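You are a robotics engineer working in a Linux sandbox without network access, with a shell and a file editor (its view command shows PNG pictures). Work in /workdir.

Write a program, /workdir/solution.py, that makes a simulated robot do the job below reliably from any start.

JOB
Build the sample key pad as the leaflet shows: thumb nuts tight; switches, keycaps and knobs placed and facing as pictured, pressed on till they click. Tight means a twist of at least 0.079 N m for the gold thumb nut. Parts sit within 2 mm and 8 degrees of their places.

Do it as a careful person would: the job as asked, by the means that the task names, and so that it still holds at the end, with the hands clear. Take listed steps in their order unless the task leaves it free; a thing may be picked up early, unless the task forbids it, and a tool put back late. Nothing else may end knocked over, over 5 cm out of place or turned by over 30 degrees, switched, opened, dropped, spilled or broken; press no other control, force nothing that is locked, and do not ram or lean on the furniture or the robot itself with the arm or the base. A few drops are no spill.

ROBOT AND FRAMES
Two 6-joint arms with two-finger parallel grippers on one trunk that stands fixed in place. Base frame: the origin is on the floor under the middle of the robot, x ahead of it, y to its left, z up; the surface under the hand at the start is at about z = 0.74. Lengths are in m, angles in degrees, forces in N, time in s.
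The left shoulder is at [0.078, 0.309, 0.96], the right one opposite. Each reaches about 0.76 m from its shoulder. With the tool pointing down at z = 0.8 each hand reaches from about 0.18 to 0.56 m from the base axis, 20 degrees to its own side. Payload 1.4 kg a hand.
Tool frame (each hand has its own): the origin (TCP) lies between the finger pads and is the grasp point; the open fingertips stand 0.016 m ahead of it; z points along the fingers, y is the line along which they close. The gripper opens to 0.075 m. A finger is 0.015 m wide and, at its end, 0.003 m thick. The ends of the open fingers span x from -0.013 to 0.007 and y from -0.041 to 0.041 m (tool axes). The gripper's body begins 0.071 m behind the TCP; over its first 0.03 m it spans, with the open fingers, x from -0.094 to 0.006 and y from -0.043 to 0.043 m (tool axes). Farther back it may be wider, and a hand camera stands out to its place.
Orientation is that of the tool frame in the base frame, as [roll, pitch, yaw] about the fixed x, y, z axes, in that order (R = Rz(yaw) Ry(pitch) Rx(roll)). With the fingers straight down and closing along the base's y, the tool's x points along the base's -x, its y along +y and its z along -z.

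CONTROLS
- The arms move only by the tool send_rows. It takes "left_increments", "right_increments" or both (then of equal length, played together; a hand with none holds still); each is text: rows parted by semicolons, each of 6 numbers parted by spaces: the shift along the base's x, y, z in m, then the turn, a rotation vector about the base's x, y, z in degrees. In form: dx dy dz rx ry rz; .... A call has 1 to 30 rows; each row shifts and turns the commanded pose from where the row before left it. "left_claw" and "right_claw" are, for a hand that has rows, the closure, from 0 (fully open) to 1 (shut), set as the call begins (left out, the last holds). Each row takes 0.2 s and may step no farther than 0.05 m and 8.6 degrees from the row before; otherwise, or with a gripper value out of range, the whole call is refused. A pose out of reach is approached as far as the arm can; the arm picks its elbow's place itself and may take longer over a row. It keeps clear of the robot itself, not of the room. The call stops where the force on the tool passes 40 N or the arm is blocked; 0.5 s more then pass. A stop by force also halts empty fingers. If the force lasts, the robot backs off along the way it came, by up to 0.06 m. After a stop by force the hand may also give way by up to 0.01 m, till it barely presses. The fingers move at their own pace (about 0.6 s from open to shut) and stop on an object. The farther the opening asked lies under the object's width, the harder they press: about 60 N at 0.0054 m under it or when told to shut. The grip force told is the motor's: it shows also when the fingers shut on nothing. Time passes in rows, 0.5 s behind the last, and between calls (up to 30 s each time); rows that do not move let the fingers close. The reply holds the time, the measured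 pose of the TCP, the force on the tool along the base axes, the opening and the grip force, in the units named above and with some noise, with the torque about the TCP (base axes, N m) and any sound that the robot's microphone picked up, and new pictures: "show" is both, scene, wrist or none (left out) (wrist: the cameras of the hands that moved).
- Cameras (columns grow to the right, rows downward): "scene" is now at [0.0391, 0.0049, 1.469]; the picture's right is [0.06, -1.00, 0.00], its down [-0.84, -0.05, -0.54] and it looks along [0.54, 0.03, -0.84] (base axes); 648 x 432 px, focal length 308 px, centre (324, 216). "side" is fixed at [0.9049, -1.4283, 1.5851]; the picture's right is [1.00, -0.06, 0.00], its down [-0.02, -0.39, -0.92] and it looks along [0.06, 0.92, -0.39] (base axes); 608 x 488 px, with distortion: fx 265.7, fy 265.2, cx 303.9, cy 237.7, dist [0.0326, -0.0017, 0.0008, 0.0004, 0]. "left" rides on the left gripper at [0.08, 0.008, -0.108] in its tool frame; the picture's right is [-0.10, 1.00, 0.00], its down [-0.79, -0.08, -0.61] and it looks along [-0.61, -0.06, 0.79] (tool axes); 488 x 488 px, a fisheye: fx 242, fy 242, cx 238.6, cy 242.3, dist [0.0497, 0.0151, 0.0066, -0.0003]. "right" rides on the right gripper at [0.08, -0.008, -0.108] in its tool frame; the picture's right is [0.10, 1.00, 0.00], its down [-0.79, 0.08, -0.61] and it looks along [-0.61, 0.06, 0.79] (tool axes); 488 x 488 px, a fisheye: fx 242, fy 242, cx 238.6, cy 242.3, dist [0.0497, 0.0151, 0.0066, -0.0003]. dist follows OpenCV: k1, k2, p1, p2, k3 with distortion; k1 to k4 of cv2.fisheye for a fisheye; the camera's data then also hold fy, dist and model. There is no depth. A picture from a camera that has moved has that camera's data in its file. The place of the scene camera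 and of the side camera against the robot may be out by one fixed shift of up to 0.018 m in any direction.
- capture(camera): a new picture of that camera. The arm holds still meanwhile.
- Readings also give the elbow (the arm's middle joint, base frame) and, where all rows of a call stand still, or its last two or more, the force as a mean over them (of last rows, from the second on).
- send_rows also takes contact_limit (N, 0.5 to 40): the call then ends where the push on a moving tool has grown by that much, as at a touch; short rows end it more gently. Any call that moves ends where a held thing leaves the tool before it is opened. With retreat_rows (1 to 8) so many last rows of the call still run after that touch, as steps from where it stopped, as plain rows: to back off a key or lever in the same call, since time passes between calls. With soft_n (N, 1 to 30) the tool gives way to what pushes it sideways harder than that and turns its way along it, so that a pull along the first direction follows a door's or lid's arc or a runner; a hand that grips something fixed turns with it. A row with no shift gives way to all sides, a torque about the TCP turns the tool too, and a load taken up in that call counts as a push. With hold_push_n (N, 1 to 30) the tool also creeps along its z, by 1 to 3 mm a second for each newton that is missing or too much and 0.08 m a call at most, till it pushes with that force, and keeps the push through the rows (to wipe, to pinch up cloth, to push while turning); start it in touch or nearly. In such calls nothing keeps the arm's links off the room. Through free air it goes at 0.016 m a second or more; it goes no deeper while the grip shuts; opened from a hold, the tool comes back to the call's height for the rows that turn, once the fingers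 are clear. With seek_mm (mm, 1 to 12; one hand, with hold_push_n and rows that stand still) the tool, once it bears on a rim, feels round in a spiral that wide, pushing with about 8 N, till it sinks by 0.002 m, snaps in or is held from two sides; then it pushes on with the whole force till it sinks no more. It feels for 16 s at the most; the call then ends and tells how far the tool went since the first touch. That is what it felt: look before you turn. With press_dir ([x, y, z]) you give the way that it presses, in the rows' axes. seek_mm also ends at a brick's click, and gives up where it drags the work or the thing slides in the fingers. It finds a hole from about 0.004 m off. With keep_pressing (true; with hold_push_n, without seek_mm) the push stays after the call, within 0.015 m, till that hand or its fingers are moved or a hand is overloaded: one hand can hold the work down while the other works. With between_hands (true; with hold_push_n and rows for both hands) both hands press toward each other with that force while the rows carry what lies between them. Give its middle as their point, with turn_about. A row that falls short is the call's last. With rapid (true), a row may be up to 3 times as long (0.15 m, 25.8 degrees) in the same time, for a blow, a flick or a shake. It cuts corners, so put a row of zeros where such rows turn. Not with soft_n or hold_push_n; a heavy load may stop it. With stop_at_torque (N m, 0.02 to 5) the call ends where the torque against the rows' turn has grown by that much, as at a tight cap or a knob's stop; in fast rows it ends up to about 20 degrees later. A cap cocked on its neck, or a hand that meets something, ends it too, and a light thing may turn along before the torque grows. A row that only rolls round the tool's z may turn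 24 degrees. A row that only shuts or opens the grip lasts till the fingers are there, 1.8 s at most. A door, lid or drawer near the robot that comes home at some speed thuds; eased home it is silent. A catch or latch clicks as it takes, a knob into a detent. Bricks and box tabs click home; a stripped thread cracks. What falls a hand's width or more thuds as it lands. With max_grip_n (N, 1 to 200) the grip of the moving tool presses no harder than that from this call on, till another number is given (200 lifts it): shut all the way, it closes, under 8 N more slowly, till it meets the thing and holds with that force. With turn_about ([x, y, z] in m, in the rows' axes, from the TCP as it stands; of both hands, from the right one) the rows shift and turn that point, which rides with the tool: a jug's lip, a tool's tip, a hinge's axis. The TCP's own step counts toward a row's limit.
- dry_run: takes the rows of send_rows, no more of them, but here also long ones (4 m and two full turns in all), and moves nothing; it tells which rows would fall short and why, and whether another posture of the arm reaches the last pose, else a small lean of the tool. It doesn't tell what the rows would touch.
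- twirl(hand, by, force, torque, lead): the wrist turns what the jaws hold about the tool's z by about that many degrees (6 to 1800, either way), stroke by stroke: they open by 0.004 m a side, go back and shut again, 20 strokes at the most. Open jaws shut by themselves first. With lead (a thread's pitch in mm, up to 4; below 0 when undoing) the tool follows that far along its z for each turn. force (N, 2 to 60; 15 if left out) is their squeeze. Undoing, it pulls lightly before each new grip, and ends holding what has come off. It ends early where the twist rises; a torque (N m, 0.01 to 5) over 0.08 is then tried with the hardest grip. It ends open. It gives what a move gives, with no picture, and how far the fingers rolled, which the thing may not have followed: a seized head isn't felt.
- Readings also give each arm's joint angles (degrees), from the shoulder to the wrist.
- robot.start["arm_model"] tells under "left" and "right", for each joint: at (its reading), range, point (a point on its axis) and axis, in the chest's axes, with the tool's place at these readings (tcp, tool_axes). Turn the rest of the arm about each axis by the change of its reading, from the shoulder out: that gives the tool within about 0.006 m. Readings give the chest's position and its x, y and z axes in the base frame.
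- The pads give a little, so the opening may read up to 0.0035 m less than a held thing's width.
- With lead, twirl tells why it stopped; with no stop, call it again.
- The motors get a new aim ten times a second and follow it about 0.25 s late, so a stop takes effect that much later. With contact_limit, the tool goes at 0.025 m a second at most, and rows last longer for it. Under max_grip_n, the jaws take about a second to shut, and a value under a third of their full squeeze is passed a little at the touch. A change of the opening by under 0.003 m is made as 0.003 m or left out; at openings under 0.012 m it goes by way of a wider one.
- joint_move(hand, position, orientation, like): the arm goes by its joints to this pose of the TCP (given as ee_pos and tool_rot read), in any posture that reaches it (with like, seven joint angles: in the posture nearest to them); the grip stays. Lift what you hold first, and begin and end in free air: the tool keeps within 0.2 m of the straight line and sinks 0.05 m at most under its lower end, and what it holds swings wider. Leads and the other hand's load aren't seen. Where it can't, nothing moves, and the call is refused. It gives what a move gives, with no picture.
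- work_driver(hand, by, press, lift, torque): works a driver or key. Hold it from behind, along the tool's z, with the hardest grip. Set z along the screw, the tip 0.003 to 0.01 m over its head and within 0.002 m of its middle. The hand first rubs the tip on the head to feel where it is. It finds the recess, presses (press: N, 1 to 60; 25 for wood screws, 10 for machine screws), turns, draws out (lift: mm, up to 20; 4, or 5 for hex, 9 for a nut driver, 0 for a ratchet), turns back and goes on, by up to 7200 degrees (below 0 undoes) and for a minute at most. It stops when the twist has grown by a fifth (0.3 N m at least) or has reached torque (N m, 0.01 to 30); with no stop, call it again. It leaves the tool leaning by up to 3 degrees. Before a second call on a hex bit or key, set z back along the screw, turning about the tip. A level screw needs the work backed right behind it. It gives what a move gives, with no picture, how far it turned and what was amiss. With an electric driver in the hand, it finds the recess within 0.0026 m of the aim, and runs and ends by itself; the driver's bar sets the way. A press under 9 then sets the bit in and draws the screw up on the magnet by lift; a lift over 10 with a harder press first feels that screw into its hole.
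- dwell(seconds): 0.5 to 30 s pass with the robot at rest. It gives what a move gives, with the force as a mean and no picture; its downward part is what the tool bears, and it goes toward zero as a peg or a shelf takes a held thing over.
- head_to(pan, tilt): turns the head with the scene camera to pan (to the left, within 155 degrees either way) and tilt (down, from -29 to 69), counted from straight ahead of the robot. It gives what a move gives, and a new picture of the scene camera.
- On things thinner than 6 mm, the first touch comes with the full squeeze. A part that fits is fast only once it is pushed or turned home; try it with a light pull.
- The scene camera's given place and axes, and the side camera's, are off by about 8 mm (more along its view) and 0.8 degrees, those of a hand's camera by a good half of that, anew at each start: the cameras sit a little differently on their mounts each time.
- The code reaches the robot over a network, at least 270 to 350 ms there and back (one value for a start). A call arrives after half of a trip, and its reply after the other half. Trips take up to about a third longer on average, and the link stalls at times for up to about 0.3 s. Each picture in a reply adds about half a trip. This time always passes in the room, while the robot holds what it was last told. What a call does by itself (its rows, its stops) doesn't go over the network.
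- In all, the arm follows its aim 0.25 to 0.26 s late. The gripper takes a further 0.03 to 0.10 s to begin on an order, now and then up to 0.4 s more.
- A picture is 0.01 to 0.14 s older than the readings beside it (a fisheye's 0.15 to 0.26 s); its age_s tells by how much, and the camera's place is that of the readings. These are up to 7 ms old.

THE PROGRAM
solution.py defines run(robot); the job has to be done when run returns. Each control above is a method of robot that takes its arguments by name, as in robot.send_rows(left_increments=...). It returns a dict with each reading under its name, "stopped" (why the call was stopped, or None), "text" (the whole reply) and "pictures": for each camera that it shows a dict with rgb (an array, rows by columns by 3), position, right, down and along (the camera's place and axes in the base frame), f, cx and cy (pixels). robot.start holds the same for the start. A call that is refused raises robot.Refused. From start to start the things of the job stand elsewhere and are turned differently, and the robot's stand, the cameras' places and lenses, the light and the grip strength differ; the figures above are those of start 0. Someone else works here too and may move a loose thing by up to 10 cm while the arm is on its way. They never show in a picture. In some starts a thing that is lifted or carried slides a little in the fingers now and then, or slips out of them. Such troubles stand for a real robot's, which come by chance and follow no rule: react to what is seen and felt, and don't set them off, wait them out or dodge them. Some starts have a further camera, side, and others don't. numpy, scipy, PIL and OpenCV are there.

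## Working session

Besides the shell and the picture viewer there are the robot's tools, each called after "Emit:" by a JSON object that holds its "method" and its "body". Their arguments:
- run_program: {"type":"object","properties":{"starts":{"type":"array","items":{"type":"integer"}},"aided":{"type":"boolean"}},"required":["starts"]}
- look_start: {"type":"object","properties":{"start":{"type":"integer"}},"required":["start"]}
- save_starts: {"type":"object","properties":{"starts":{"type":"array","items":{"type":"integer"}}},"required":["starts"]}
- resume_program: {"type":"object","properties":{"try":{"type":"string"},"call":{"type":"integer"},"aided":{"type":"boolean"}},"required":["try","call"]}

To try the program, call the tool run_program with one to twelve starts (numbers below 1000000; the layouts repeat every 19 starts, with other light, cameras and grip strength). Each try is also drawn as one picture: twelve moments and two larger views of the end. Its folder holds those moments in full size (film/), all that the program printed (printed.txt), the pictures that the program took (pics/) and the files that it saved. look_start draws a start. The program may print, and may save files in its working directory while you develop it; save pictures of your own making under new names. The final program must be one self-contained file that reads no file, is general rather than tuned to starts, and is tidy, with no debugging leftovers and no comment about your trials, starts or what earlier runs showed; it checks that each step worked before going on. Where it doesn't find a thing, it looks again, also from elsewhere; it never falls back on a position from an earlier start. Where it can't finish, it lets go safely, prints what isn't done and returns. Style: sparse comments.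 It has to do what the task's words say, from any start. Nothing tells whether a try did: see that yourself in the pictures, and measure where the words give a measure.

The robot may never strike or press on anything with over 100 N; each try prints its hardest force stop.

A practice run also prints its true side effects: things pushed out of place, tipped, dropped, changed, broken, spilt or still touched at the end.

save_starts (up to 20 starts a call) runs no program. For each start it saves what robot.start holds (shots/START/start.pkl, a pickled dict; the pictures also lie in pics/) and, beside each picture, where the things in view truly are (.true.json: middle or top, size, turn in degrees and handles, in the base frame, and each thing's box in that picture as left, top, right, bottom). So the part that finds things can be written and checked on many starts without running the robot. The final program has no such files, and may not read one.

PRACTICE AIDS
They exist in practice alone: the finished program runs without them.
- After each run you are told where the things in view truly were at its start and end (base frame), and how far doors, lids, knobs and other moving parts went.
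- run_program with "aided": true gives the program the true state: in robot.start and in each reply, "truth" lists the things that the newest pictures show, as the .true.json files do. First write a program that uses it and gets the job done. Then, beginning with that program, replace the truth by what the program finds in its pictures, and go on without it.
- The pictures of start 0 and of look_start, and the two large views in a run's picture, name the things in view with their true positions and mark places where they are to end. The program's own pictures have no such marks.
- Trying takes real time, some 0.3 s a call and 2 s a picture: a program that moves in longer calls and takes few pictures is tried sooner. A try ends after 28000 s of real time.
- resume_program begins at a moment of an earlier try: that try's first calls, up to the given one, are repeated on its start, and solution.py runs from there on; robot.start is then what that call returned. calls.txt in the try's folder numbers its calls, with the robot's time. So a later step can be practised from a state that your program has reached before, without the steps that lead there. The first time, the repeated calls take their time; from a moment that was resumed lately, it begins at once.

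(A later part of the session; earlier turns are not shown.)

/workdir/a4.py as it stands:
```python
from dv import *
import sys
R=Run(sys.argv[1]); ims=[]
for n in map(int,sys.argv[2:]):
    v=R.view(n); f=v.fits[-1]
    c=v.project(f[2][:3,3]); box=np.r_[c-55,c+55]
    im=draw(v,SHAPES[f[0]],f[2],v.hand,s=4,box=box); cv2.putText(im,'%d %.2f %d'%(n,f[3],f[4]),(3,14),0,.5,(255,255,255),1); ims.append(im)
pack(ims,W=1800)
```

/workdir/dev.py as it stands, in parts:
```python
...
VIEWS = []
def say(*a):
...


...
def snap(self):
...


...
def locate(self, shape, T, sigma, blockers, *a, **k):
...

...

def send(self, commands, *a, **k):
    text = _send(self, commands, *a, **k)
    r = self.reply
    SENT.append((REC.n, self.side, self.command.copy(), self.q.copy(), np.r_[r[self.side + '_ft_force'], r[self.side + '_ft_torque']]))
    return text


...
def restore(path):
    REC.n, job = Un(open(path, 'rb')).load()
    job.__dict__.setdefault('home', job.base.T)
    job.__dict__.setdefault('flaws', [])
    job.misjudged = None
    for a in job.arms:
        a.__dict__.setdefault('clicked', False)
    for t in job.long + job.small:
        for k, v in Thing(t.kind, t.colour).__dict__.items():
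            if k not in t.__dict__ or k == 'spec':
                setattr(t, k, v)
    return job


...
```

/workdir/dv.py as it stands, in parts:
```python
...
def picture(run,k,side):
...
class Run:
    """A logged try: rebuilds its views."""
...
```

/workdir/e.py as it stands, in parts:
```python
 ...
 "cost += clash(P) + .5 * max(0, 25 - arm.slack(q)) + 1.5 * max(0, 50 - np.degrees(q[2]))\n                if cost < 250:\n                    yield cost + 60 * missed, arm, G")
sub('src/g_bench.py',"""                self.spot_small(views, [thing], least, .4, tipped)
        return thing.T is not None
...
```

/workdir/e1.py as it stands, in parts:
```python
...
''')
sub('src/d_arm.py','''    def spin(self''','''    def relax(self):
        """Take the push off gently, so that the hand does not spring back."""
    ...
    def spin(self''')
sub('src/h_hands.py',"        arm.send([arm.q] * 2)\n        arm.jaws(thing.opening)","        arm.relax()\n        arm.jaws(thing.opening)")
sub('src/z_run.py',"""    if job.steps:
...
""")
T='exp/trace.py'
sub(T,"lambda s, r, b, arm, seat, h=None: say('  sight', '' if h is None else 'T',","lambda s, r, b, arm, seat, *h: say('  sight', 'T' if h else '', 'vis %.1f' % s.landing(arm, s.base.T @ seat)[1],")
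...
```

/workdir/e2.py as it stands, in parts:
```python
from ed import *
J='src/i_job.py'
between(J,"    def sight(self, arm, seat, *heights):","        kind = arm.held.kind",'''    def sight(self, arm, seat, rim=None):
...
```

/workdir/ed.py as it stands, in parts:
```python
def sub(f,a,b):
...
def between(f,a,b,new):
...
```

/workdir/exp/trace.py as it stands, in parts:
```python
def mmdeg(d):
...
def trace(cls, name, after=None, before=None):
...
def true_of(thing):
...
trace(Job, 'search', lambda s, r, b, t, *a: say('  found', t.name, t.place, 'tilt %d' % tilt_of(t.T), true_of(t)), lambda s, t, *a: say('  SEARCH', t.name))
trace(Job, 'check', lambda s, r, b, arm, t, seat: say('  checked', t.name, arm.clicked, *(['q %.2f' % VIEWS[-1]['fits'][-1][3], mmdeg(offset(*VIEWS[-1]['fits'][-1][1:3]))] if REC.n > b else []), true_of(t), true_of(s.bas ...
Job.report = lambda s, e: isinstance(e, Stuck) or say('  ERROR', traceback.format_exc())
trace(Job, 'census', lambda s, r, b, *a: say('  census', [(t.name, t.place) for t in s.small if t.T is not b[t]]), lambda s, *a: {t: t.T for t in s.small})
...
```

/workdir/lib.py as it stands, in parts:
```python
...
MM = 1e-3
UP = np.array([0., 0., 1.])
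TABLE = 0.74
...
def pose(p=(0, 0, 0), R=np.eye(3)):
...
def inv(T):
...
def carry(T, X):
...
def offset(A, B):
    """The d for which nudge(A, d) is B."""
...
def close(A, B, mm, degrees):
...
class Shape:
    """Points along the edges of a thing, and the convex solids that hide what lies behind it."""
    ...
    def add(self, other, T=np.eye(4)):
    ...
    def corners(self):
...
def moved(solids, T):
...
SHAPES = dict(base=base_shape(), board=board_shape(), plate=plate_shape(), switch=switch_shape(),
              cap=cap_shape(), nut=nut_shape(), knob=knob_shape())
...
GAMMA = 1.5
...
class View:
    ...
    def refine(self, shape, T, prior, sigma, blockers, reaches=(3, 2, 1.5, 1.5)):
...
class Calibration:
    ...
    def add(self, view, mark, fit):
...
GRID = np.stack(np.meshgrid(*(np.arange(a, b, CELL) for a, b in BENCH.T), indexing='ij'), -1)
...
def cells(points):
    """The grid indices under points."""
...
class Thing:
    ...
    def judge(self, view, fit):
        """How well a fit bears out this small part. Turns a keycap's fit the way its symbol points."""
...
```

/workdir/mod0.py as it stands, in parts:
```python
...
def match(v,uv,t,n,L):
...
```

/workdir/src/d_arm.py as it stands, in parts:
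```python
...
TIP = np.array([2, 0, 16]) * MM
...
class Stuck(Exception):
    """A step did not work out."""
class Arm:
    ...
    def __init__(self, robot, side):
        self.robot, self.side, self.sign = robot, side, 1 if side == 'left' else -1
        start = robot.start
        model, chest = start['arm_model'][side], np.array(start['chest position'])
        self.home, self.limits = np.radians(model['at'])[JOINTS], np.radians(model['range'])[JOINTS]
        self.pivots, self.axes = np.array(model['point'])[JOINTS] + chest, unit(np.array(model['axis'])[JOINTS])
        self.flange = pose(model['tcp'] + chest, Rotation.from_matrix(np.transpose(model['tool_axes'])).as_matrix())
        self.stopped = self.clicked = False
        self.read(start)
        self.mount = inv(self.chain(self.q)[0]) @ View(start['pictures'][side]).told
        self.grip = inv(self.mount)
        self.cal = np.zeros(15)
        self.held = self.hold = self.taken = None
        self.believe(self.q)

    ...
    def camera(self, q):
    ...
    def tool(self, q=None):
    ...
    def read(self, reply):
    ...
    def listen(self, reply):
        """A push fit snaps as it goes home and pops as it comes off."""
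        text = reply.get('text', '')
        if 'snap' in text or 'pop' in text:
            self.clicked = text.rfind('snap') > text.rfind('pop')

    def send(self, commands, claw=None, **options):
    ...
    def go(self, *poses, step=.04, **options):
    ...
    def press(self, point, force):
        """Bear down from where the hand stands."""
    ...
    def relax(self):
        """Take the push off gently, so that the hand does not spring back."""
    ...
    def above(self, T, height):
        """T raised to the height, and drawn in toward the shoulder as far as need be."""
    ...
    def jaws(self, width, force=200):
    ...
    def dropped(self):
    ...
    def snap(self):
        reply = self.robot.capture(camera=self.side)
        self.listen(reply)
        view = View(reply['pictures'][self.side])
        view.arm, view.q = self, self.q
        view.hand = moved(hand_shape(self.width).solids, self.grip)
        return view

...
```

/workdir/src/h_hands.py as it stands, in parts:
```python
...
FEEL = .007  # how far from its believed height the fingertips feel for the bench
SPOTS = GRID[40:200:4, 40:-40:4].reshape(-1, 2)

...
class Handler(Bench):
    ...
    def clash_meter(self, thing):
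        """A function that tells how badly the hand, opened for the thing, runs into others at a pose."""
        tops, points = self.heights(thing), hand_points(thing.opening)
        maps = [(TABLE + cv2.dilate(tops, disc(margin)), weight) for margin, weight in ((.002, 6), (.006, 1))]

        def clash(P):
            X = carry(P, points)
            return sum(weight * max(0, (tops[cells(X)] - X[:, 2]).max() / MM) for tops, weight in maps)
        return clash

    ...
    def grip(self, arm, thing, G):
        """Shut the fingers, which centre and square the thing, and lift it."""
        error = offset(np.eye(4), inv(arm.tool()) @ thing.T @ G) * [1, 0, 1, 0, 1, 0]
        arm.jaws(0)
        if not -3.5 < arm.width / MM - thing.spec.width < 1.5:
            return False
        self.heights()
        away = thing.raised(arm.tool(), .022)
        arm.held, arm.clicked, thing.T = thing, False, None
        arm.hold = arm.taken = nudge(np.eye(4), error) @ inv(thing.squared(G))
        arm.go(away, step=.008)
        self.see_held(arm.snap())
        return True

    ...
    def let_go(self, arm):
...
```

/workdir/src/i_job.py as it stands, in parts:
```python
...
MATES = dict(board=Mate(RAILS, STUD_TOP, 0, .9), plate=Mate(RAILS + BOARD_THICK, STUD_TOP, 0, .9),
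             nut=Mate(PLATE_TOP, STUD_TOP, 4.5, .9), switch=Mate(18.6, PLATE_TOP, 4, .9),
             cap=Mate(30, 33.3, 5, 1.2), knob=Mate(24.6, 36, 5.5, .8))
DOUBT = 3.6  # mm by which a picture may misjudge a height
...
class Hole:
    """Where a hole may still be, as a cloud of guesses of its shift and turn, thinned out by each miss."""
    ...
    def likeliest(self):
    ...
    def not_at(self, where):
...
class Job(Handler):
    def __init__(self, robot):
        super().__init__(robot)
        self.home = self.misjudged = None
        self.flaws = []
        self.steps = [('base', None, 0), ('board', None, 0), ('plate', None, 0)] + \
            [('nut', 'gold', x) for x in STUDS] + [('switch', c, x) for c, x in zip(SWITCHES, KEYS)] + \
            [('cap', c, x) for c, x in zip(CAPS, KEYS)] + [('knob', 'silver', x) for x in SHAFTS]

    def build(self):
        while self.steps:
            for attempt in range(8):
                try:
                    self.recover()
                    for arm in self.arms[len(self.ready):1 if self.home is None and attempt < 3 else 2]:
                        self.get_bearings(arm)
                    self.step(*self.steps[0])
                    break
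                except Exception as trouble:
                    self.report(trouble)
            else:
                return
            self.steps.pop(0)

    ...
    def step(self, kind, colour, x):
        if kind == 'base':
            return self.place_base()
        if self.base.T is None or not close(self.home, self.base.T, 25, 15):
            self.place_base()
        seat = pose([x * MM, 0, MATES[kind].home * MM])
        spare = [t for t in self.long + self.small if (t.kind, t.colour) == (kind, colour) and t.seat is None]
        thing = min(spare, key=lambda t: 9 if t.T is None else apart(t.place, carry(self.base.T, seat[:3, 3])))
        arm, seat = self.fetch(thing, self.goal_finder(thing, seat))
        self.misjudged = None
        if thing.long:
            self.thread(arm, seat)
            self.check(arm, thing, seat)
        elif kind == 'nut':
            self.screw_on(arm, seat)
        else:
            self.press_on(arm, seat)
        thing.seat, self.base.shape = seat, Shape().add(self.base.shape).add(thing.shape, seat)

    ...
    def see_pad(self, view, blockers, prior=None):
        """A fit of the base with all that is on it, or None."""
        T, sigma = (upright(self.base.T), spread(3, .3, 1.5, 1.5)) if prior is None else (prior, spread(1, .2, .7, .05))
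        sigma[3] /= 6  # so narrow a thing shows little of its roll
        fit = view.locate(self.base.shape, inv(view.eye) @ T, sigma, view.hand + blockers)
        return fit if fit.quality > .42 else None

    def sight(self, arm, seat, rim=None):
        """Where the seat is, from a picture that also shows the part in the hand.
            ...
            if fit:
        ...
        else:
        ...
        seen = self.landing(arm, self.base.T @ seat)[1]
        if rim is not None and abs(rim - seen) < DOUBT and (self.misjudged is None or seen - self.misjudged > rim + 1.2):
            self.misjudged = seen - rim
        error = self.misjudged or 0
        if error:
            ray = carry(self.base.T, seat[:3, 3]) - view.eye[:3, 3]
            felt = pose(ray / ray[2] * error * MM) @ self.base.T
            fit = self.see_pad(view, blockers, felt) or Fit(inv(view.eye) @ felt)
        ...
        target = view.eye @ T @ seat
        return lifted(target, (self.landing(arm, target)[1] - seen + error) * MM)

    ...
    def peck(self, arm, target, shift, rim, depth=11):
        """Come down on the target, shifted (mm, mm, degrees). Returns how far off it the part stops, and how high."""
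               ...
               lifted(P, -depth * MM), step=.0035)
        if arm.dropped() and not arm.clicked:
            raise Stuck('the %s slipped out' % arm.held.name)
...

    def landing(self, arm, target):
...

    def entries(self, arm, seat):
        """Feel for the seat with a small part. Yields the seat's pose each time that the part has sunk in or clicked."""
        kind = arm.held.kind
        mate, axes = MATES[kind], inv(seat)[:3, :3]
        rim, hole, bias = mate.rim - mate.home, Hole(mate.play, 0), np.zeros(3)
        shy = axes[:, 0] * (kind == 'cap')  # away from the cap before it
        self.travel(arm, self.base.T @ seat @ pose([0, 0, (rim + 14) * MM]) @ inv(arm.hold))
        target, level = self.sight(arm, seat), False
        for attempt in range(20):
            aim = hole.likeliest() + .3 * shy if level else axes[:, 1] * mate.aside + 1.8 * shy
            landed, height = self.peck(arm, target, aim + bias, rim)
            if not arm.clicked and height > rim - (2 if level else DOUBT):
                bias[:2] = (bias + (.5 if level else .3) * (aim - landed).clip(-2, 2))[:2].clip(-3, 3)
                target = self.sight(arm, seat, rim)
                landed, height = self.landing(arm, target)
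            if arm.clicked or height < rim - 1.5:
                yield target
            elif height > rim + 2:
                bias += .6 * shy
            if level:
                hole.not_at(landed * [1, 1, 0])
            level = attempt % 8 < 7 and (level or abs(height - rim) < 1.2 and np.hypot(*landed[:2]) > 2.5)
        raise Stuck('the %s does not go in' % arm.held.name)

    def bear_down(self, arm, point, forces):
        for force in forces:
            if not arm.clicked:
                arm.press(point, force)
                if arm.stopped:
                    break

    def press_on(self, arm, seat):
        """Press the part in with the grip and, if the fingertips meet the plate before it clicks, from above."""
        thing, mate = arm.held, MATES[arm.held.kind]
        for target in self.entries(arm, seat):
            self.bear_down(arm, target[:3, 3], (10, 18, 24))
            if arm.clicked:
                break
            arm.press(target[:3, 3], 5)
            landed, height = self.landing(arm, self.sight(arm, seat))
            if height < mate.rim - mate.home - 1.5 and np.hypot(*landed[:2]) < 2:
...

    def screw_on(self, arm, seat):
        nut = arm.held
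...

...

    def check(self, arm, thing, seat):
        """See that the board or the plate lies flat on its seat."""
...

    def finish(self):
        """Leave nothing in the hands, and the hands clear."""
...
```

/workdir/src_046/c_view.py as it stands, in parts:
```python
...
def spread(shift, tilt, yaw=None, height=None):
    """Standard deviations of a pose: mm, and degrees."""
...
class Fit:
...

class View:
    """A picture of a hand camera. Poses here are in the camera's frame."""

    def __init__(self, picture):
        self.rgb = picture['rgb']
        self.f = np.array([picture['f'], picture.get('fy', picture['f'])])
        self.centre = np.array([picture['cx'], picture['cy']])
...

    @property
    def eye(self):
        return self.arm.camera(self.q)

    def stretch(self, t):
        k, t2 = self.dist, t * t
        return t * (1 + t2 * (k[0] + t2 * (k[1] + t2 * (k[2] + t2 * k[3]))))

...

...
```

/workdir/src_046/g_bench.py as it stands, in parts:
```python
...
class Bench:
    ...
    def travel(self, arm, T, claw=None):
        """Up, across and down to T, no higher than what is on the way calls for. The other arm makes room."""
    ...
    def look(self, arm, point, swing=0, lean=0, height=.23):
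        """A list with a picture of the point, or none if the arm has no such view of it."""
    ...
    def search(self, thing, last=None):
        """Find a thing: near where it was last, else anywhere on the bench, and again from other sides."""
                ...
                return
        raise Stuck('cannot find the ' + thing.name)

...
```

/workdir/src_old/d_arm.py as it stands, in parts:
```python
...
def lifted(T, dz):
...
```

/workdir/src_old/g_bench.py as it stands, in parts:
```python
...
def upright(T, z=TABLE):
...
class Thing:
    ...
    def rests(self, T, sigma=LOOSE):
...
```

View /workdir/v/a.png

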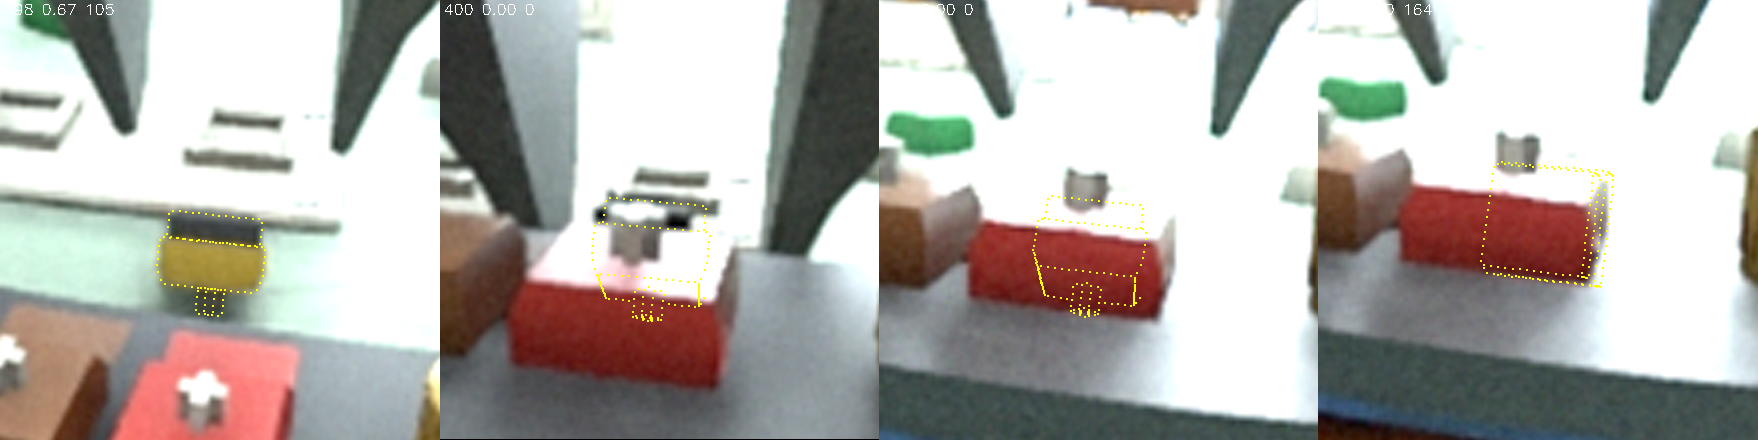

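```bash
cd /workdir; cat > e3.py <<'E'
from ed import *
J='src/i_job.py'; A='src/d_arm.py'; H='src/h_hands.py'; V='src/c_view.py'; B='src/g_bench.py'
# sharpening
sub(V,'''class View:
    """A picture of a hand camera. Poses here are in the camera's frame."""

    def __init__(self, picture):
        self.rgb = picture['rgb']
''','''def haze(rgb):
    """The variance of the blur (square pixels), by how much more blur flattens the strongest edges."""
    fine, coarse = (np.hypot(*np.gradient(cv2.GaussianBlur(rgb.mean(2, np.float32), (0, 0), blur)))[100:420, 100:390]
                    for blur in (.85, 2.1))
    strong = coarse > np.percentile(coarse, 98.5)
    gain = max(np.percentile(fine[strong] / coarse[strong], 80), 1.2) ** 2
    return (2.1 ** 2 - .85 ** 2 * gain) / (gain - 1)


class View:
    """A picture of a hand camera. Poses here are in the camera's frame."""

    def __init__(self, picture, sharpen=0):
        rgb = picture['rgb']
        self.rgb = cv2.addWeighted(rgb, 1 + sharpen, cv2.GaussianBlur(rgb, (0, 0), 1), -sharpen, 0)
''')
sub(A,'''        view = View(reply['pictures'][self.side])
''','''        picture = reply['pictures'][self.side]
        if len(self.hazes) < 15:
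            self.hazes.append(haze(picture['rgb']))
        view = View(picture, np.clip(1.3 * (np.median(self.hazes) - .4), 0, 1.3))
''')
sub(A,"        self.stopped = self.clicked = False\n","        self.stopped, self.clicks, self.hazes = False, 0, []\n")
between(A,"        text = reply.get('text', '')","    def send(",'''        text = reply.get('text', '')
        self.clicks += text.count('snap') - text.count('pop')

''')
sub(J,"fit.quality > .42 else None","fit.quality > .38 else None")
# line of sight
sub(H,"SPOTS = GRID","SIGHT = np.linspace([2, 0, 9], [80, 0, -108], 20)[2:17] * MM  # from a part in the fingers to the camera\nSPOTS = GRID")
sub(H,'''runs into others at a pose."""''','''runs into others or looks past them."""''')
between(H,"            X = carry(P, points)\n","        return clash",'''            X, line = carry(P, points), carry(P, SIGHT)
            hiding = 0 if thing.long else np.clip(12 * (TABLE + tops[cells(line)] - line[:, 2]).max() / MM, 0, 80)
            return hiding + sum(weight * max(0, (level[cells(X)] - X[:, 2]).max() / MM) for level, weight in maps)
''')
sub(H,"arm.held, arm.clicked, thing.T = thing, False, None","arm.held, thing.T = thing, None")
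sub(B,"        raise Stuck('cannot find the ' + thing.name)","        thing.decoys = []\n        raise Stuck('cannot find the ' + thing.name)")
# clicks
sub(J,"        self.flaws = []\n","        self.flaws, self.buttons, self.snapped = [], {}, 0\n")
sub(J,'''    def build(self):''','''    @property
    def clicked(self):
        """Whether the part at hand has snapped home, and whatever popped off before has too."""
        return sum(arm.clicks for arm in self.arms) > self.snapped

    def build(self):''')
between(J,"    def entries(self, arm, seat):","    def screw_on",'''    def entries(self, arm, seat):
        """Feel for the seat with a small part. Yields the seat's pose each time that the part has sunk in or clicked."""
        kind = arm.held.kind
        mate, axes = MATES[kind], inv(seat)[:3, :3]
        rim, hole, bias = mate.rim - mate.home, Hole(mate.play, 0), np.zeros(3)
        shy = axes[:, 0] * (kind == 'cap')  # away from the cap before it
        self.travel(arm, self.base.T @ seat @ pose([0, 0, (rim + 14) * MM]) @ inv(arm.hold))
        target, level = self.sight(arm, seat), False
        for attempt in range(20):
            aim = hole.likeliest() + .3 * shy if level else axes[:, 1] * mate.aside + 1.8 * shy
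            landed, height = self.peck(arm, target, aim + bias, rim)
            if not self.clicked and height > rim - (2 if level else DOUBT):
                bias[:2] = (bias + (.5 if level else .3) * (aim - landed).clip(-2, 2))[:2].clip(-3, 3)
                if kind != 'nut' and np.hypot(*landed[:2]) < 1.5 and height < rim + .5:
                    arm.press(target[:3, 3], 11)
                target = self.sight(arm, seat, None if level else rim)
                landed, height = self.landing(arm, target)
            if self.clicked or height < rim - 1.5:
                yield target
            elif height > rim + 2:
                bias += .6 * shy
            if level:
                hole.not_at(landed * [1, 1, 0])
            level = attempt % 8 < 7 and height < rim + 1.8 and (level or np.hypot(*landed[:2]) > 2.5)
        raise Stuck('the %s does not go in' % arm.held.name)

    def bear_down(self, arm, point, forces):
        for force in forces:
            if not self.clicked:
                arm.press(point, force)
                if arm.stopped:
                    break

    def press_on(self, arm, seat):
        """Press the part in with the grip and, if the fingertips meet the plate before it clicks, from above."""
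        thing, mate, x = arm.held, MATES[arm.held.kind], seat[0, 3]
        self.snapped += self.clicked * (sum(a.clicks for a in self.arms) - self.snapped)
        for target in self.entries(arm, seat):
            self.bear_down(arm, target[:3, 3], (11, 18, 24))
            if self.clicked:
                break
            arm.press(target[:3, 3], 5)
            landed, height = self.landing(arm, self.sight(arm, seat))
            if height < mate.rim - mate.home - 1.5 and np.hypot(*landed[:2]) < 2:
                break
        R, top = arm.tool()[:3, :3], carry(arm.tool() @ arm.hold, thing.corners[:, 2].max() * UP)
        self.buttons[x] = arm, inv(self.base.T) @ pose(top - R @ TIP, R)
        self.let_go(arm)
        for key in [x] + sorted(self.buttons, key=lambda key: abs(key - x)) + [x]:
            if not self.clicked:
                self.push(*self.buttons[key])
        if not self.clicked:
            if self.misfit(arm, thing, seat) is not None:
                self.search(thing, top * [1, 1, 0] + TABLE * UP)
                raise Stuck('the %s has come off' % thing.name)
            self.flaws.append('the %s has not clicked' % thing.name)
        self.snapped = sum(a.clicks for a in self.arms)

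    def push(self, arm, button):
        """Press on the top of a fitted part with shut fingers."""
        P = self.base.T @ button
        self.travel(arm, lifted(P, .014), 0)
        arm.jaws(0)
        arm.go(lifted(P, -.007), step=.0035)
        self.bear_down(arm, carry(P, TIP), (18, 24, 29, 33))
        arm.relax()
        arm.go(lifted(P, .018), step=.008)

''')
sub(J,"        if arm.dropped() and not arm.clicked:","        if arm.dropped() and not self.clicked:")
sub(J,"if rim is not None and abs(rim - seen) < DOUBT and (self.misjudged is None or seen - self.misjudged > rim + 1.2):","if rim is not None and abs(rim - seen) < DOUBT:")
sub(J,'''        error = self.misjudged or 0
        if error:
''','''        if self.misjudged:
''')
sub(J,"ray / ray[2] * error * MM","ray / ray[2] * self.misjudged * MM")
sub(J,"- seen + error) * MM","- seen + self.misjudged) * MM")
sub(J,"        self.home = self.misjudged = None\n","        self.home, self.misjudged = None, 0\n")
sub(J,"        self.misjudged = None\n","        self.misjudged = 0\n")
between(J,"    def check(self, arm, thing, seat):","    def finish",'''    def misfit(self, arm, thing, seat):
        """None if the thing is seen to sit on its seat, else its likeliest pose."""
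        whole = Shape().add(self.base.shape).add(thing.shape, seat)
        for attempt in range(3):
            view = next(iter(self.look(arm, self.base.place, 70 * (-1) ** attempt, 0, .2)), None) if attempt else None
            view = view or arm.snap()
            T = inv(view.eye) @ upright(self.base.T)
            T = view.locate(whole, T, spread(2, .3, 1, 1.5), view.hand).T @ seat
            sigma = spread(2, 2) if thing.long else spread(1, 2, 3, 1)
            fit = view.locate(thing.shape, T, sigma, view.hand + moved(self.base.shape.solids, T @ inv(seat)))
            score = fit.quality if thing.long else thing.judge(view, Fit(fit.T, count=fit.count, quality=fit.quality)) + .15
            if score > .5 and close(T, fit.T, 3.5, 2.5 if thing.long else 7):
                return None
        return view.eye @ fit.T

''')
sub(J,'''            self.check(arm, thing, seat)
''','''            askew = self.misfit(arm, thing, seat)
            if askew is not None:
                thing.rests(askew)
                raise Stuck('the %s does not sit right' % thing.name)
''')
T='exp/trace.py'
between(T,"trace(Job, 'check'","Job.report","trace(Job, 'misfit', lambda s, r, b, arm, t, seat: say('  sits', t.name, r is None, 'q %.2f' % VIEWS[-1]['fits'][-1][3], mmdeg(offset(*VIEWS[-1]['fits'][-1][1:3])), true_of(t), true_of(s.base)))\ntrace(Job, 'push', before=lambda s, *a: say('  PUSH'))\n")
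between('dev.py',"    job.__dict__.setdefault('flaws', [])","    for t in job.long",'''    for k, v in dict(flaws=[], buttons={}, snapped=0, misjudged=0).items():
        job.__dict__.setdefault(k, v)
    job.misjudged = 0
    for a in job.arms:
        a.__dict__.setdefault('clicks', 0)
        a.__dict__.setdefault('hazes', [])
''')
E
python3 e3.py; sh lib.sh; cat > a2.py <<'E'
from dv import *
import glob,re
for run,s in (('049_start103','left'),('049_start102','right'),('049_start107','right'),('049_start113','left'),('049_start95','right'),('049_start100','right'),('049_start97','left'),('049_start112','left'),('049_start100','left')):
    R=Run(run); ns=[e['n'] for e in R.views if e['side']==s][:15]
    for n in ns: R.view(n)
    h=np.array(R.arms[s].hazes); print(run,s,np.median(h).round(2),h[:8])
E
python3 a2.py
```

```text
049_start103 left 1.49 [1.49 1.51 1.51 1.5  1.44 1.45 1.5  1.49]
049_start102 right 1.25 [1.22 1.22 1.18 1.18 1.3  1.3  1.34 1.35]
049_start107 right 1.17 [1.15 1.16 1.13 1.17 1.19 1.17 1.2  1.19]
049_start113 left 0.97 [0.99 0.99 0.98 0.98 0.97 0.96 0.89 0.88]
049_start95 right 0.71 [0.75 0.75 0.71 0.71 0.62 0.62 0.75 0.77]
049_start100 right 0.69 [0.79 0.8  0.69 0.7  0.67 0.68 0.69 0.69]
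049_start97 left 0.61 [0.61 0.61 0.61 0.61 0.59 0.59 0.56 0.56]
049_start112 left 0.38 [0.34 0.35 0.44 0.44 0.38 0.37 0.37 0.37]
049_start100 left 0.37 [0.37 0.38 0.4  0.39 0.3  0.3  0.33 0.32]
```

```bash
cd /workdir; cat > e4.py <<'E'
from ed import *
J='src/i_job.py'; A='src/d_arm.py'; H='src/h_hands.py'; V='src/c_view.py'; B='src/g_bench.py'
sub(V,'''    def __init__(self, picture, sharpen=0):
        rgb = picture['rgb']
''','''    def __init__(self, picture):
        rgb = np.ascontiguousarray(picture['rgb'])
        sharpen = np.clip(1.3 * (haze(rgb) - .5), 0, 1.3)
''')
between(A,"        picture = reply['pictures'][self.side]\n","        view.arm, view.q","        view = View(reply['pictures'][self.side])\n")
sub(A,"        self.stopped, self.clicks, self.hazes = False, 0, []\n","        self.stopped, self.clicks = False, 0\n")
between(A,"        text = reply.get('text', '')","    def send(",'''        heard = ' '.join(line for line in reply.get('text', '').splitlines() if 'heard' in line)
        self.clicks += heard.count('snap') - heard.count('pop')

''')
between(J,"    @property\n    def clicked","    def build(self):",'''    @property
    def clicks(self):
        return sum(arm.clicks for arm in self.arms)

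    @property
    def clicked(self):
        """Whether the part at hand has snapped home, and whatever popped off meanwhile has too."""
        return self.clicks > self.snapped

''')
sub(J,"        self.snapped += self.clicked * (sum(a.clicks for a in self.arms) - self.snapped)\n","")
sub(J,"        self.snapped = sum(a.clicks for a in self.arms)\n","        self.snapped = self.clicks\n")
sub(J,"        self.misjudged = 0\n","        self.misjudged, self.snapped = 0, max(self.snapped, self.clicks)\n")
sub('dev.py',"        a.__dict__.setdefault('hazes', [])\n","")
sub('dev.py',"    for a in job.arms:\n        a.__dict__.setdefault('clicked', False)\n","") if open('/workdir/dev.py').read().count("setdefault('clicked'") else None
E
python3 e4.py; sh lib.sh; grep -n "clicked" src/*.py dev.py exp/trace.py | grep -v "self.clicked"; . ./f.sh; f 049_start107 140 156 170; f 049_start107 536 552 170| grep -v "held q\|  pad"; python3 a4.py 049_start107 539 540 541 542; cp v/a.png v/b.png;  python3 a4.py 049_start105 521 522 523 524; python3 -c "
import cv2,numpy as np
a,b=cv2.imread('v/a.png'),cv2.imread('v/b.png');w=min(a.shape[1],b.shape[1]);cv2.imwrite('v/a.png',cv2.resize(np.vstack([a[:,:w],b[:,:w]]),None,fx=.7,fy=.7))"
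```

```text
src/i_job.py:48:    def clicked(self):
src/i_job.py:251:        """Feel for the seat with a small part. Yields the seat's pose each time that the part has sunk in or clicked."""
src/i_job.py:304:            self.flaws.append('the %s has not clicked' % thing.name)
[141 299s]     held q ['0.84', '0.84'] [ 0.  0.  0.  0. -0. -0.]
[141 299s]     pad ('q 0.70', array([-3. ,  1.8,  0.2,  0.1, -0.2, -0.3]))
[141 299s]   sight  vis 25.0 layer [0. 0. 0.] part [  2.8 -48.4  25.   -0.3   0.3   0.2]
[143 305s]   peck aim [0. 0. 0.] landed [ 0.2 -0.6  0.2] over rim -7.8 Fz -0.7
[145 307s]     held q ['0.73', '0.73'] [ 0.  -0.   0.2  0.5 -0.3  0. ]
[149 312s]   checked plate False q 0.80 [-0.2 -0.1  0.4 -0.6  0.1  0. ] [([0.316, 0.004, 0.76], -91.0, 0)] [([0.316, 0.003, 0.755], -90.0, 0)]
[149 312s] === STEP nut gold -85
[149 312s] plan gold nut tilt 0 left at [595. 182. 756.] swing -116 tilt 0 clash 0 direct
[152 320s]   confirm gold nut True pics 1 q 0.84 moved [ 2.6  1.4  0.3 -0.1  0.2  1.5]
[152 320s]   STUCK the left arm cannot reach there
[152 320s] === STEP nut gold -85
[152 320s] plan gold nut tilt 0 left at [595. 185. 758.] swing 5 tilt 29 clash 0 via left at [444. 152. 758.] swing 21 tilt 29
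[155 328s]   confirm gold nut True pics 2 q 0.82 moved [-3.9 -0.1 -0.1  0.1  0.3  0. ]
[537 1197s] === STEP knob silver 28
[537 1197s] plan silver knob tilt 0 right at [488. -40. 756.] swing 100 tilt 0 clash 2 direct
[542 1203s]   confirm silver knob False pics 4 q 0.37 moved [0. 0. 0. 0. 0. 0.]
[542 1203s]   SEARCH silver knob
[549 1217s]   found silver knob [ 0.49 -0.04  0.75] tilt 0 [([0.517, -0.237, 0.748], -66.0, 0), ([0.479, -0.06, 0.748], 107.0, 0)]
[549 1217s] plan silver knob tilt 0 right at [489. -40. 757.] swing 98 tilt 0 clash 0 direct
```

View /workdir/v/a.png

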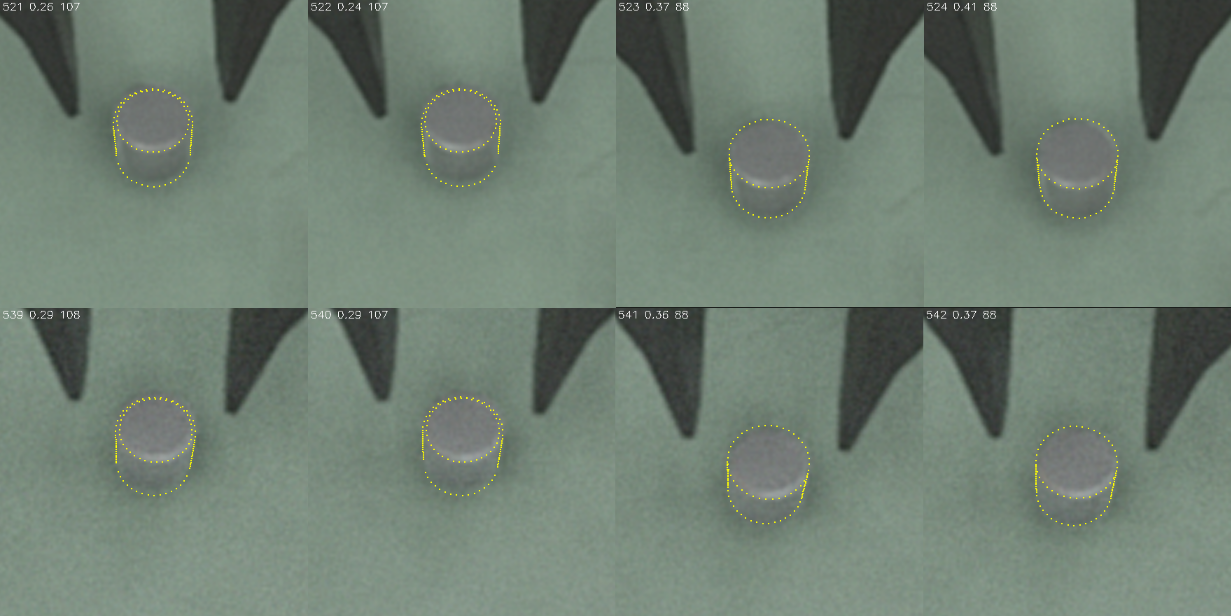

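```bash
cd /workdir; cat > qs.py <<'E'
import sys,glob,re,collections,numpy as np
D=collections.defaultdict(lambda:collections.defaultdict(list))
for d in sorted(sum([glob.glob('/workdir/runs/%s_*'%r) for r in sys.argv[1:]],[])):
    name=None
    for l in open(d+'/dev.txt'):
        m=re.search(r'\] plan (.*?) tilt',l)
        if m: name=m.group(1)
        for k,p in (('confirm',r'confirm .* pics \d+ q (\S+)'),('try',r'try q (\S+)'),('held',r"held q \['(\S+)',")):
            m=re.search(p,l)
            if m and name and float(m.group(1))>.05: D[name][k].append(float(m.group(1)))
for n in sorted(D): print('%-14s'%n,*['%s %s'%(k,np.percentile(v,[0,5,50]).round(2)) for k,v in D[n].items()])
E
python3 qs.py 046 049; sed -n 1,70p src/b_shapes.py
```

```text
base           confirm [0.71 0.72 0.76] try [0.69 0.7  0.75] held [0.65 0.67 0.74]
blue switch    confirm [0.46 0.5  0.59] try [0.41 0.42 0.58] held [0.33 0.42 0.59]
board          confirm [0.68 0.7  0.82] try [0.61 0.66 0.77] held [0.56 0.64 0.78]
brown switch   confirm [0.49 0.5  0.56] try [0.31 0.4  0.54] held [0.25 0.32 0.51]
gold nut       confirm [0.26 0.64 0.76] try [0.26 0.39 0.57] held [0.32 0.42 0.63]
green cap      confirm [0.52 0.58 0.72] try [0.38 0.45 0.56] held [0.3  0.45 0.67]
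grey cap       confirm [0.19 0.41 0.69] try [0.44 0.45 0.62] held [0.45 0.57 0.75]
orange cap     confirm [0.61 0.62 0.77] try [0.56 0.58 0.69] held [0.49 0.57 0.78]
plate          confirm [0.64 0.66 0.78] try [0.62 0.65 0.77] held [0.55 0.64 0.75]
red switch     confirm [0.51 0.53 0.61] try [0.43 0.48 0.59] held [0.31 0.42 0.58]
silver knob    confirm [0.35 0.37 0.46] try [0.35 0.41 0.53] held [0.27 0.45 0.65]
white cap      confirm [0.38 0.41 0.6 ] try [0.32 0.39 0.56] held [0.57 0.64 0.79]
yellow switch  confirm [0.4  0.49 0.64] try [0.39 0.51 0.64] held [0.45 0.48 0.6 ]


# ---------------------------------------------------------------- shapes (drawn in mm)

def square(a, b=None, x=0, y=0):
    b = a if b is None else b
    return np.array([[-a, -b], [a, -b], [a, b], [-a, b]]) / 2 + [x, y]


def circle(d, x=0, y=0, n=24):
    t = np.arange(n) * 2 * np.pi / n
    return d / 2 * np.c_[np.cos(t), np.sin(t)] + [x, y]


def rounded(a, b, r):
    arc = circle(2 * r, n=12)
    return np.vstack([arc[np.arange(k, k + 4) % 12] + c
                      for k, c in zip((6, 9, 0, 3), square(a - 2 * r, b - 2 * r))])


class Shape:
    """Points along the edges of a thing, and the convex solids that hide what lies behind it."""

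    def __init__(self, step=2):
        self.step, self.solids = step * MM, []
        self.points, self.along, self.face1, self.face2 = (np.zeros((0, 3)) for _ in range(4))
        self.smooth = np.zeros(0, bool)

    def edge(self, a, b, face1, face2, smooth=False):
        n = max(1, round(np.linalg.norm(b - a) / self.step))
        self.points = np.vstack([self.points, a + np.outer((np.arange(n) + .5) / n, b - a)])
        self.along = np.vstack([self.along, np.tile(unit(b - a), (n, 1))])
        self.face1 = np.vstack([self.face1, np.tile(face1, (n, 1))])
        self.face2 = np.vstack([self.face2, np.tile(face2, (n, 1))])
        self.smooth = np.r_[self.smooth, np.full(n, smooth)]

    def loft(self, *rings, smooth=False, edges=True, solid=True, soft=()):
        """A convex body through (height, outline) rings; soft rings show only in silhouette."""
        V = [np.c_[ring, np.full(len(ring), z)] * MM for z, ring in rings]
        n = len(V[0])
        sides = [unit(np.cross(np.roll(a, -1, 0) - a, b - a)) for a, b in zip(V, V[1:])]
        faces = [np.tile(-UP, (n, 1))] + sides + [np.tile(UP, (n, 1))]
        for k, v in enumerate(V if edges else []):
            for i in range(n):
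                self.edge(v[i], v[(i + 1) % n], faces[k][i], faces[k + 1][i], k in soft)
                if k:
                    self.edge(V[k - 1][i], v[i], sides[k - 1][i - 1], sides[k - 1][i], smooth)
        if solid:
            normals, corners = np.vstack(sides + [UP, -UP]), np.vstack(V)
            self.solids.append((normals, (corners @ normals.T).max(0), corners))
        return self

    def prism(self, z0, z1, outline, **kw):
        return self.loft((z0, outline), (z1, outline), **kw)

    def mark(self, z, outline, face=UP):
        v = np.c_[outline, np.full(len(outline), z)] * MM
        for i in range(len(v)):
            self.edge(v[i - 1], v[i], face, face)
        return self

    def add(self, other, T=np.eye(4)):
        R = T[:3, :3]
        self.points = np.vstack([self.points, carry(T, other.points)])
        for name in ('along', 'face1', 'face2'):
            setattr(self, name, np.vstack([getattr(self, name), getattr(other, name) @ R.T]))
        self.smooth = np.r_[self.smooth, other.smooth]
        self.solids += moved(other.solids, T)
        return self
```

```bash
cd /workdir; cat > a5.py <<'E'
from dv import *
import lib,glob,re,collections,sys
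D=collections.defaultdict(lambda:collections.defaultdict(list))
def soft(c):
    @lru_cache(2)
    def softened(view):
        g=np.float32(view.rgb)
        if c:
            chroma=g-g.mean(2,keepdims=True)
            g=(g+c*cv2.GaussianBlur(chroma,(0,0),.6)).clip(0)
        return cv2.GaussianBlur((g * np.float32(view.gain / 130)) ** GAMMA, (0, 0), .6)
    return softened
V={c:soft(c) for c in (0,1,2)}
for d in sorted(glob.glob('runs/049_*'))+sorted(glob.glob('runs/046_*'))[1:7]:
    R=Run(d[5:]); name=None
    for l in open(d+'/dev.txt'):
        m=re.search(r'\] plan (.*?) tilt',l)
        if m: name=m.group(1)
        m=re.match(r'\[(\d+) \S+ +(confirm|try) ',l)
        if m and name and ' ' in name:
            n=int(m.group(1))
            if n not in R.by: continue
            v=R.view(n); F=[f for f in v.fits if f[0]==name.split()[1]]
            if not F or F[0][3]<.2: continue
            k,T0,T,q,cnt=F[0]; sg=spread(3,.4,6,1.5)
            D[name]['old'].append((q,0))
            for c in V:
                lib.softened=V[c]
                a=v.refine(SHAPES[k],T,T,sg,v.hand).quality
                W=T@pose([0,0,0]); W[:3,3]+=[0,-.028,0]
                b=v.locate(SHAPES[k],W,sg,v.hand).quality if m.group(2)=='confirm' else np.nan
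                D[name][c].append((a,b))
for n in sorted(D):
    print('%-14s'%n,*['%s: %s %s|'%(c,np.percentile(np.array(v)[:,0],[0,5,50]).round(2),np.nanpercentile(np.array(v)[:,1],[50,90]).round(2) if c!='old' else '') for c,v in D[n].items()])
E
export OMP_NUM_THREADS=1 OPENBLAS_NUM_THREADS=1; time python3 a5.py
```

```text
blue switch    old: [0.41 0.46 0.59] | 0: [0.47 0.51 0.6 ] [0.15 0.21]| 1: [0.47 0.54 0.62] [0.16 0.22]| 2: [0.46 0.55 0.62] [0.16 0.22]|
brown switch   old: [0.31 0.42 0.55] | 0: [0.4  0.48 0.56] [0.13 0.22]| 1: [0.45 0.51 0.59] [0.13 0.22]| 2: [0.49 0.52 0.61] [0.13 0.23]|
gold nut       old: [0.2  0.43 0.7 ] | 0: [0.2  0.45 0.71] [0.06 0.18]| 1: [0.21 0.53 0.76] [0.07 0.19]| 2: [0.2  0.58 0.78] [0.07 0.2 ]|
green cap      old: [0.38 0.47 0.65] | 0: [0.48 0.53 0.67] [0.27 0.32]| 1: [0.53 0.6  0.7 ] [0.27 0.32]| 2: [0.55 0.59 0.72] [0.26 0.31]|
grey cap       old: [0.39 0.44 0.67] | 0: [0.45 0.48 0.7 ] [0.26 0.29]| 1: [0.47 0.49 0.7 ] [0.26 0.3 ]| 2: [0.51 0.51 0.71] [0.26 0.3 ]|
orange cap     old: [0.58 0.61 0.73] | 0: [0.63 0.63 0.76] [0.24 0.31]| 1: [0.61 0.65 0.74] [0.24 0.31]| 2: [0.56 0.6  0.69] [0.23 0.31]|
red switch     old: [0.43 0.5  0.6 ] | 0: [0.48 0.51 0.62] [0.15 0.22]| 1: [0.47 0.5  0.63] [0.16 0.22]| 2: [0.45 0.47 0.61] [0.15 0.22]|
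silver knob    old: [0.27 0.35 0.5 ] | 0: [0.32 0.39 0.53] [0.06 0.13]| 1: [0.35 0.42 0.54] [0.06 0.13]| 2: [0.36 0.44 0.57] [0.06 0.13]|
white cap      old: [0.32 0.47 0.59] | 0: [0.37 0.49 0.61] [0.15 0.27]| 1: [0.39 0.51 0.62] [0.15 0.27]| 2: [0.4  0.51 0.65] [0.16 0.27]|
yellow switch  old: [0.47 0.51 0.64] | 0: [0.5  0.56 0.65] [0.15 0.23]| 1: [0.51 0.57 0.65] [0.16 0.22]| 2: [0.49 0.53 0.62] [0.16 0.23]|
real	2m7.554s
user	1m54.988s
sys	0m3.402s
```

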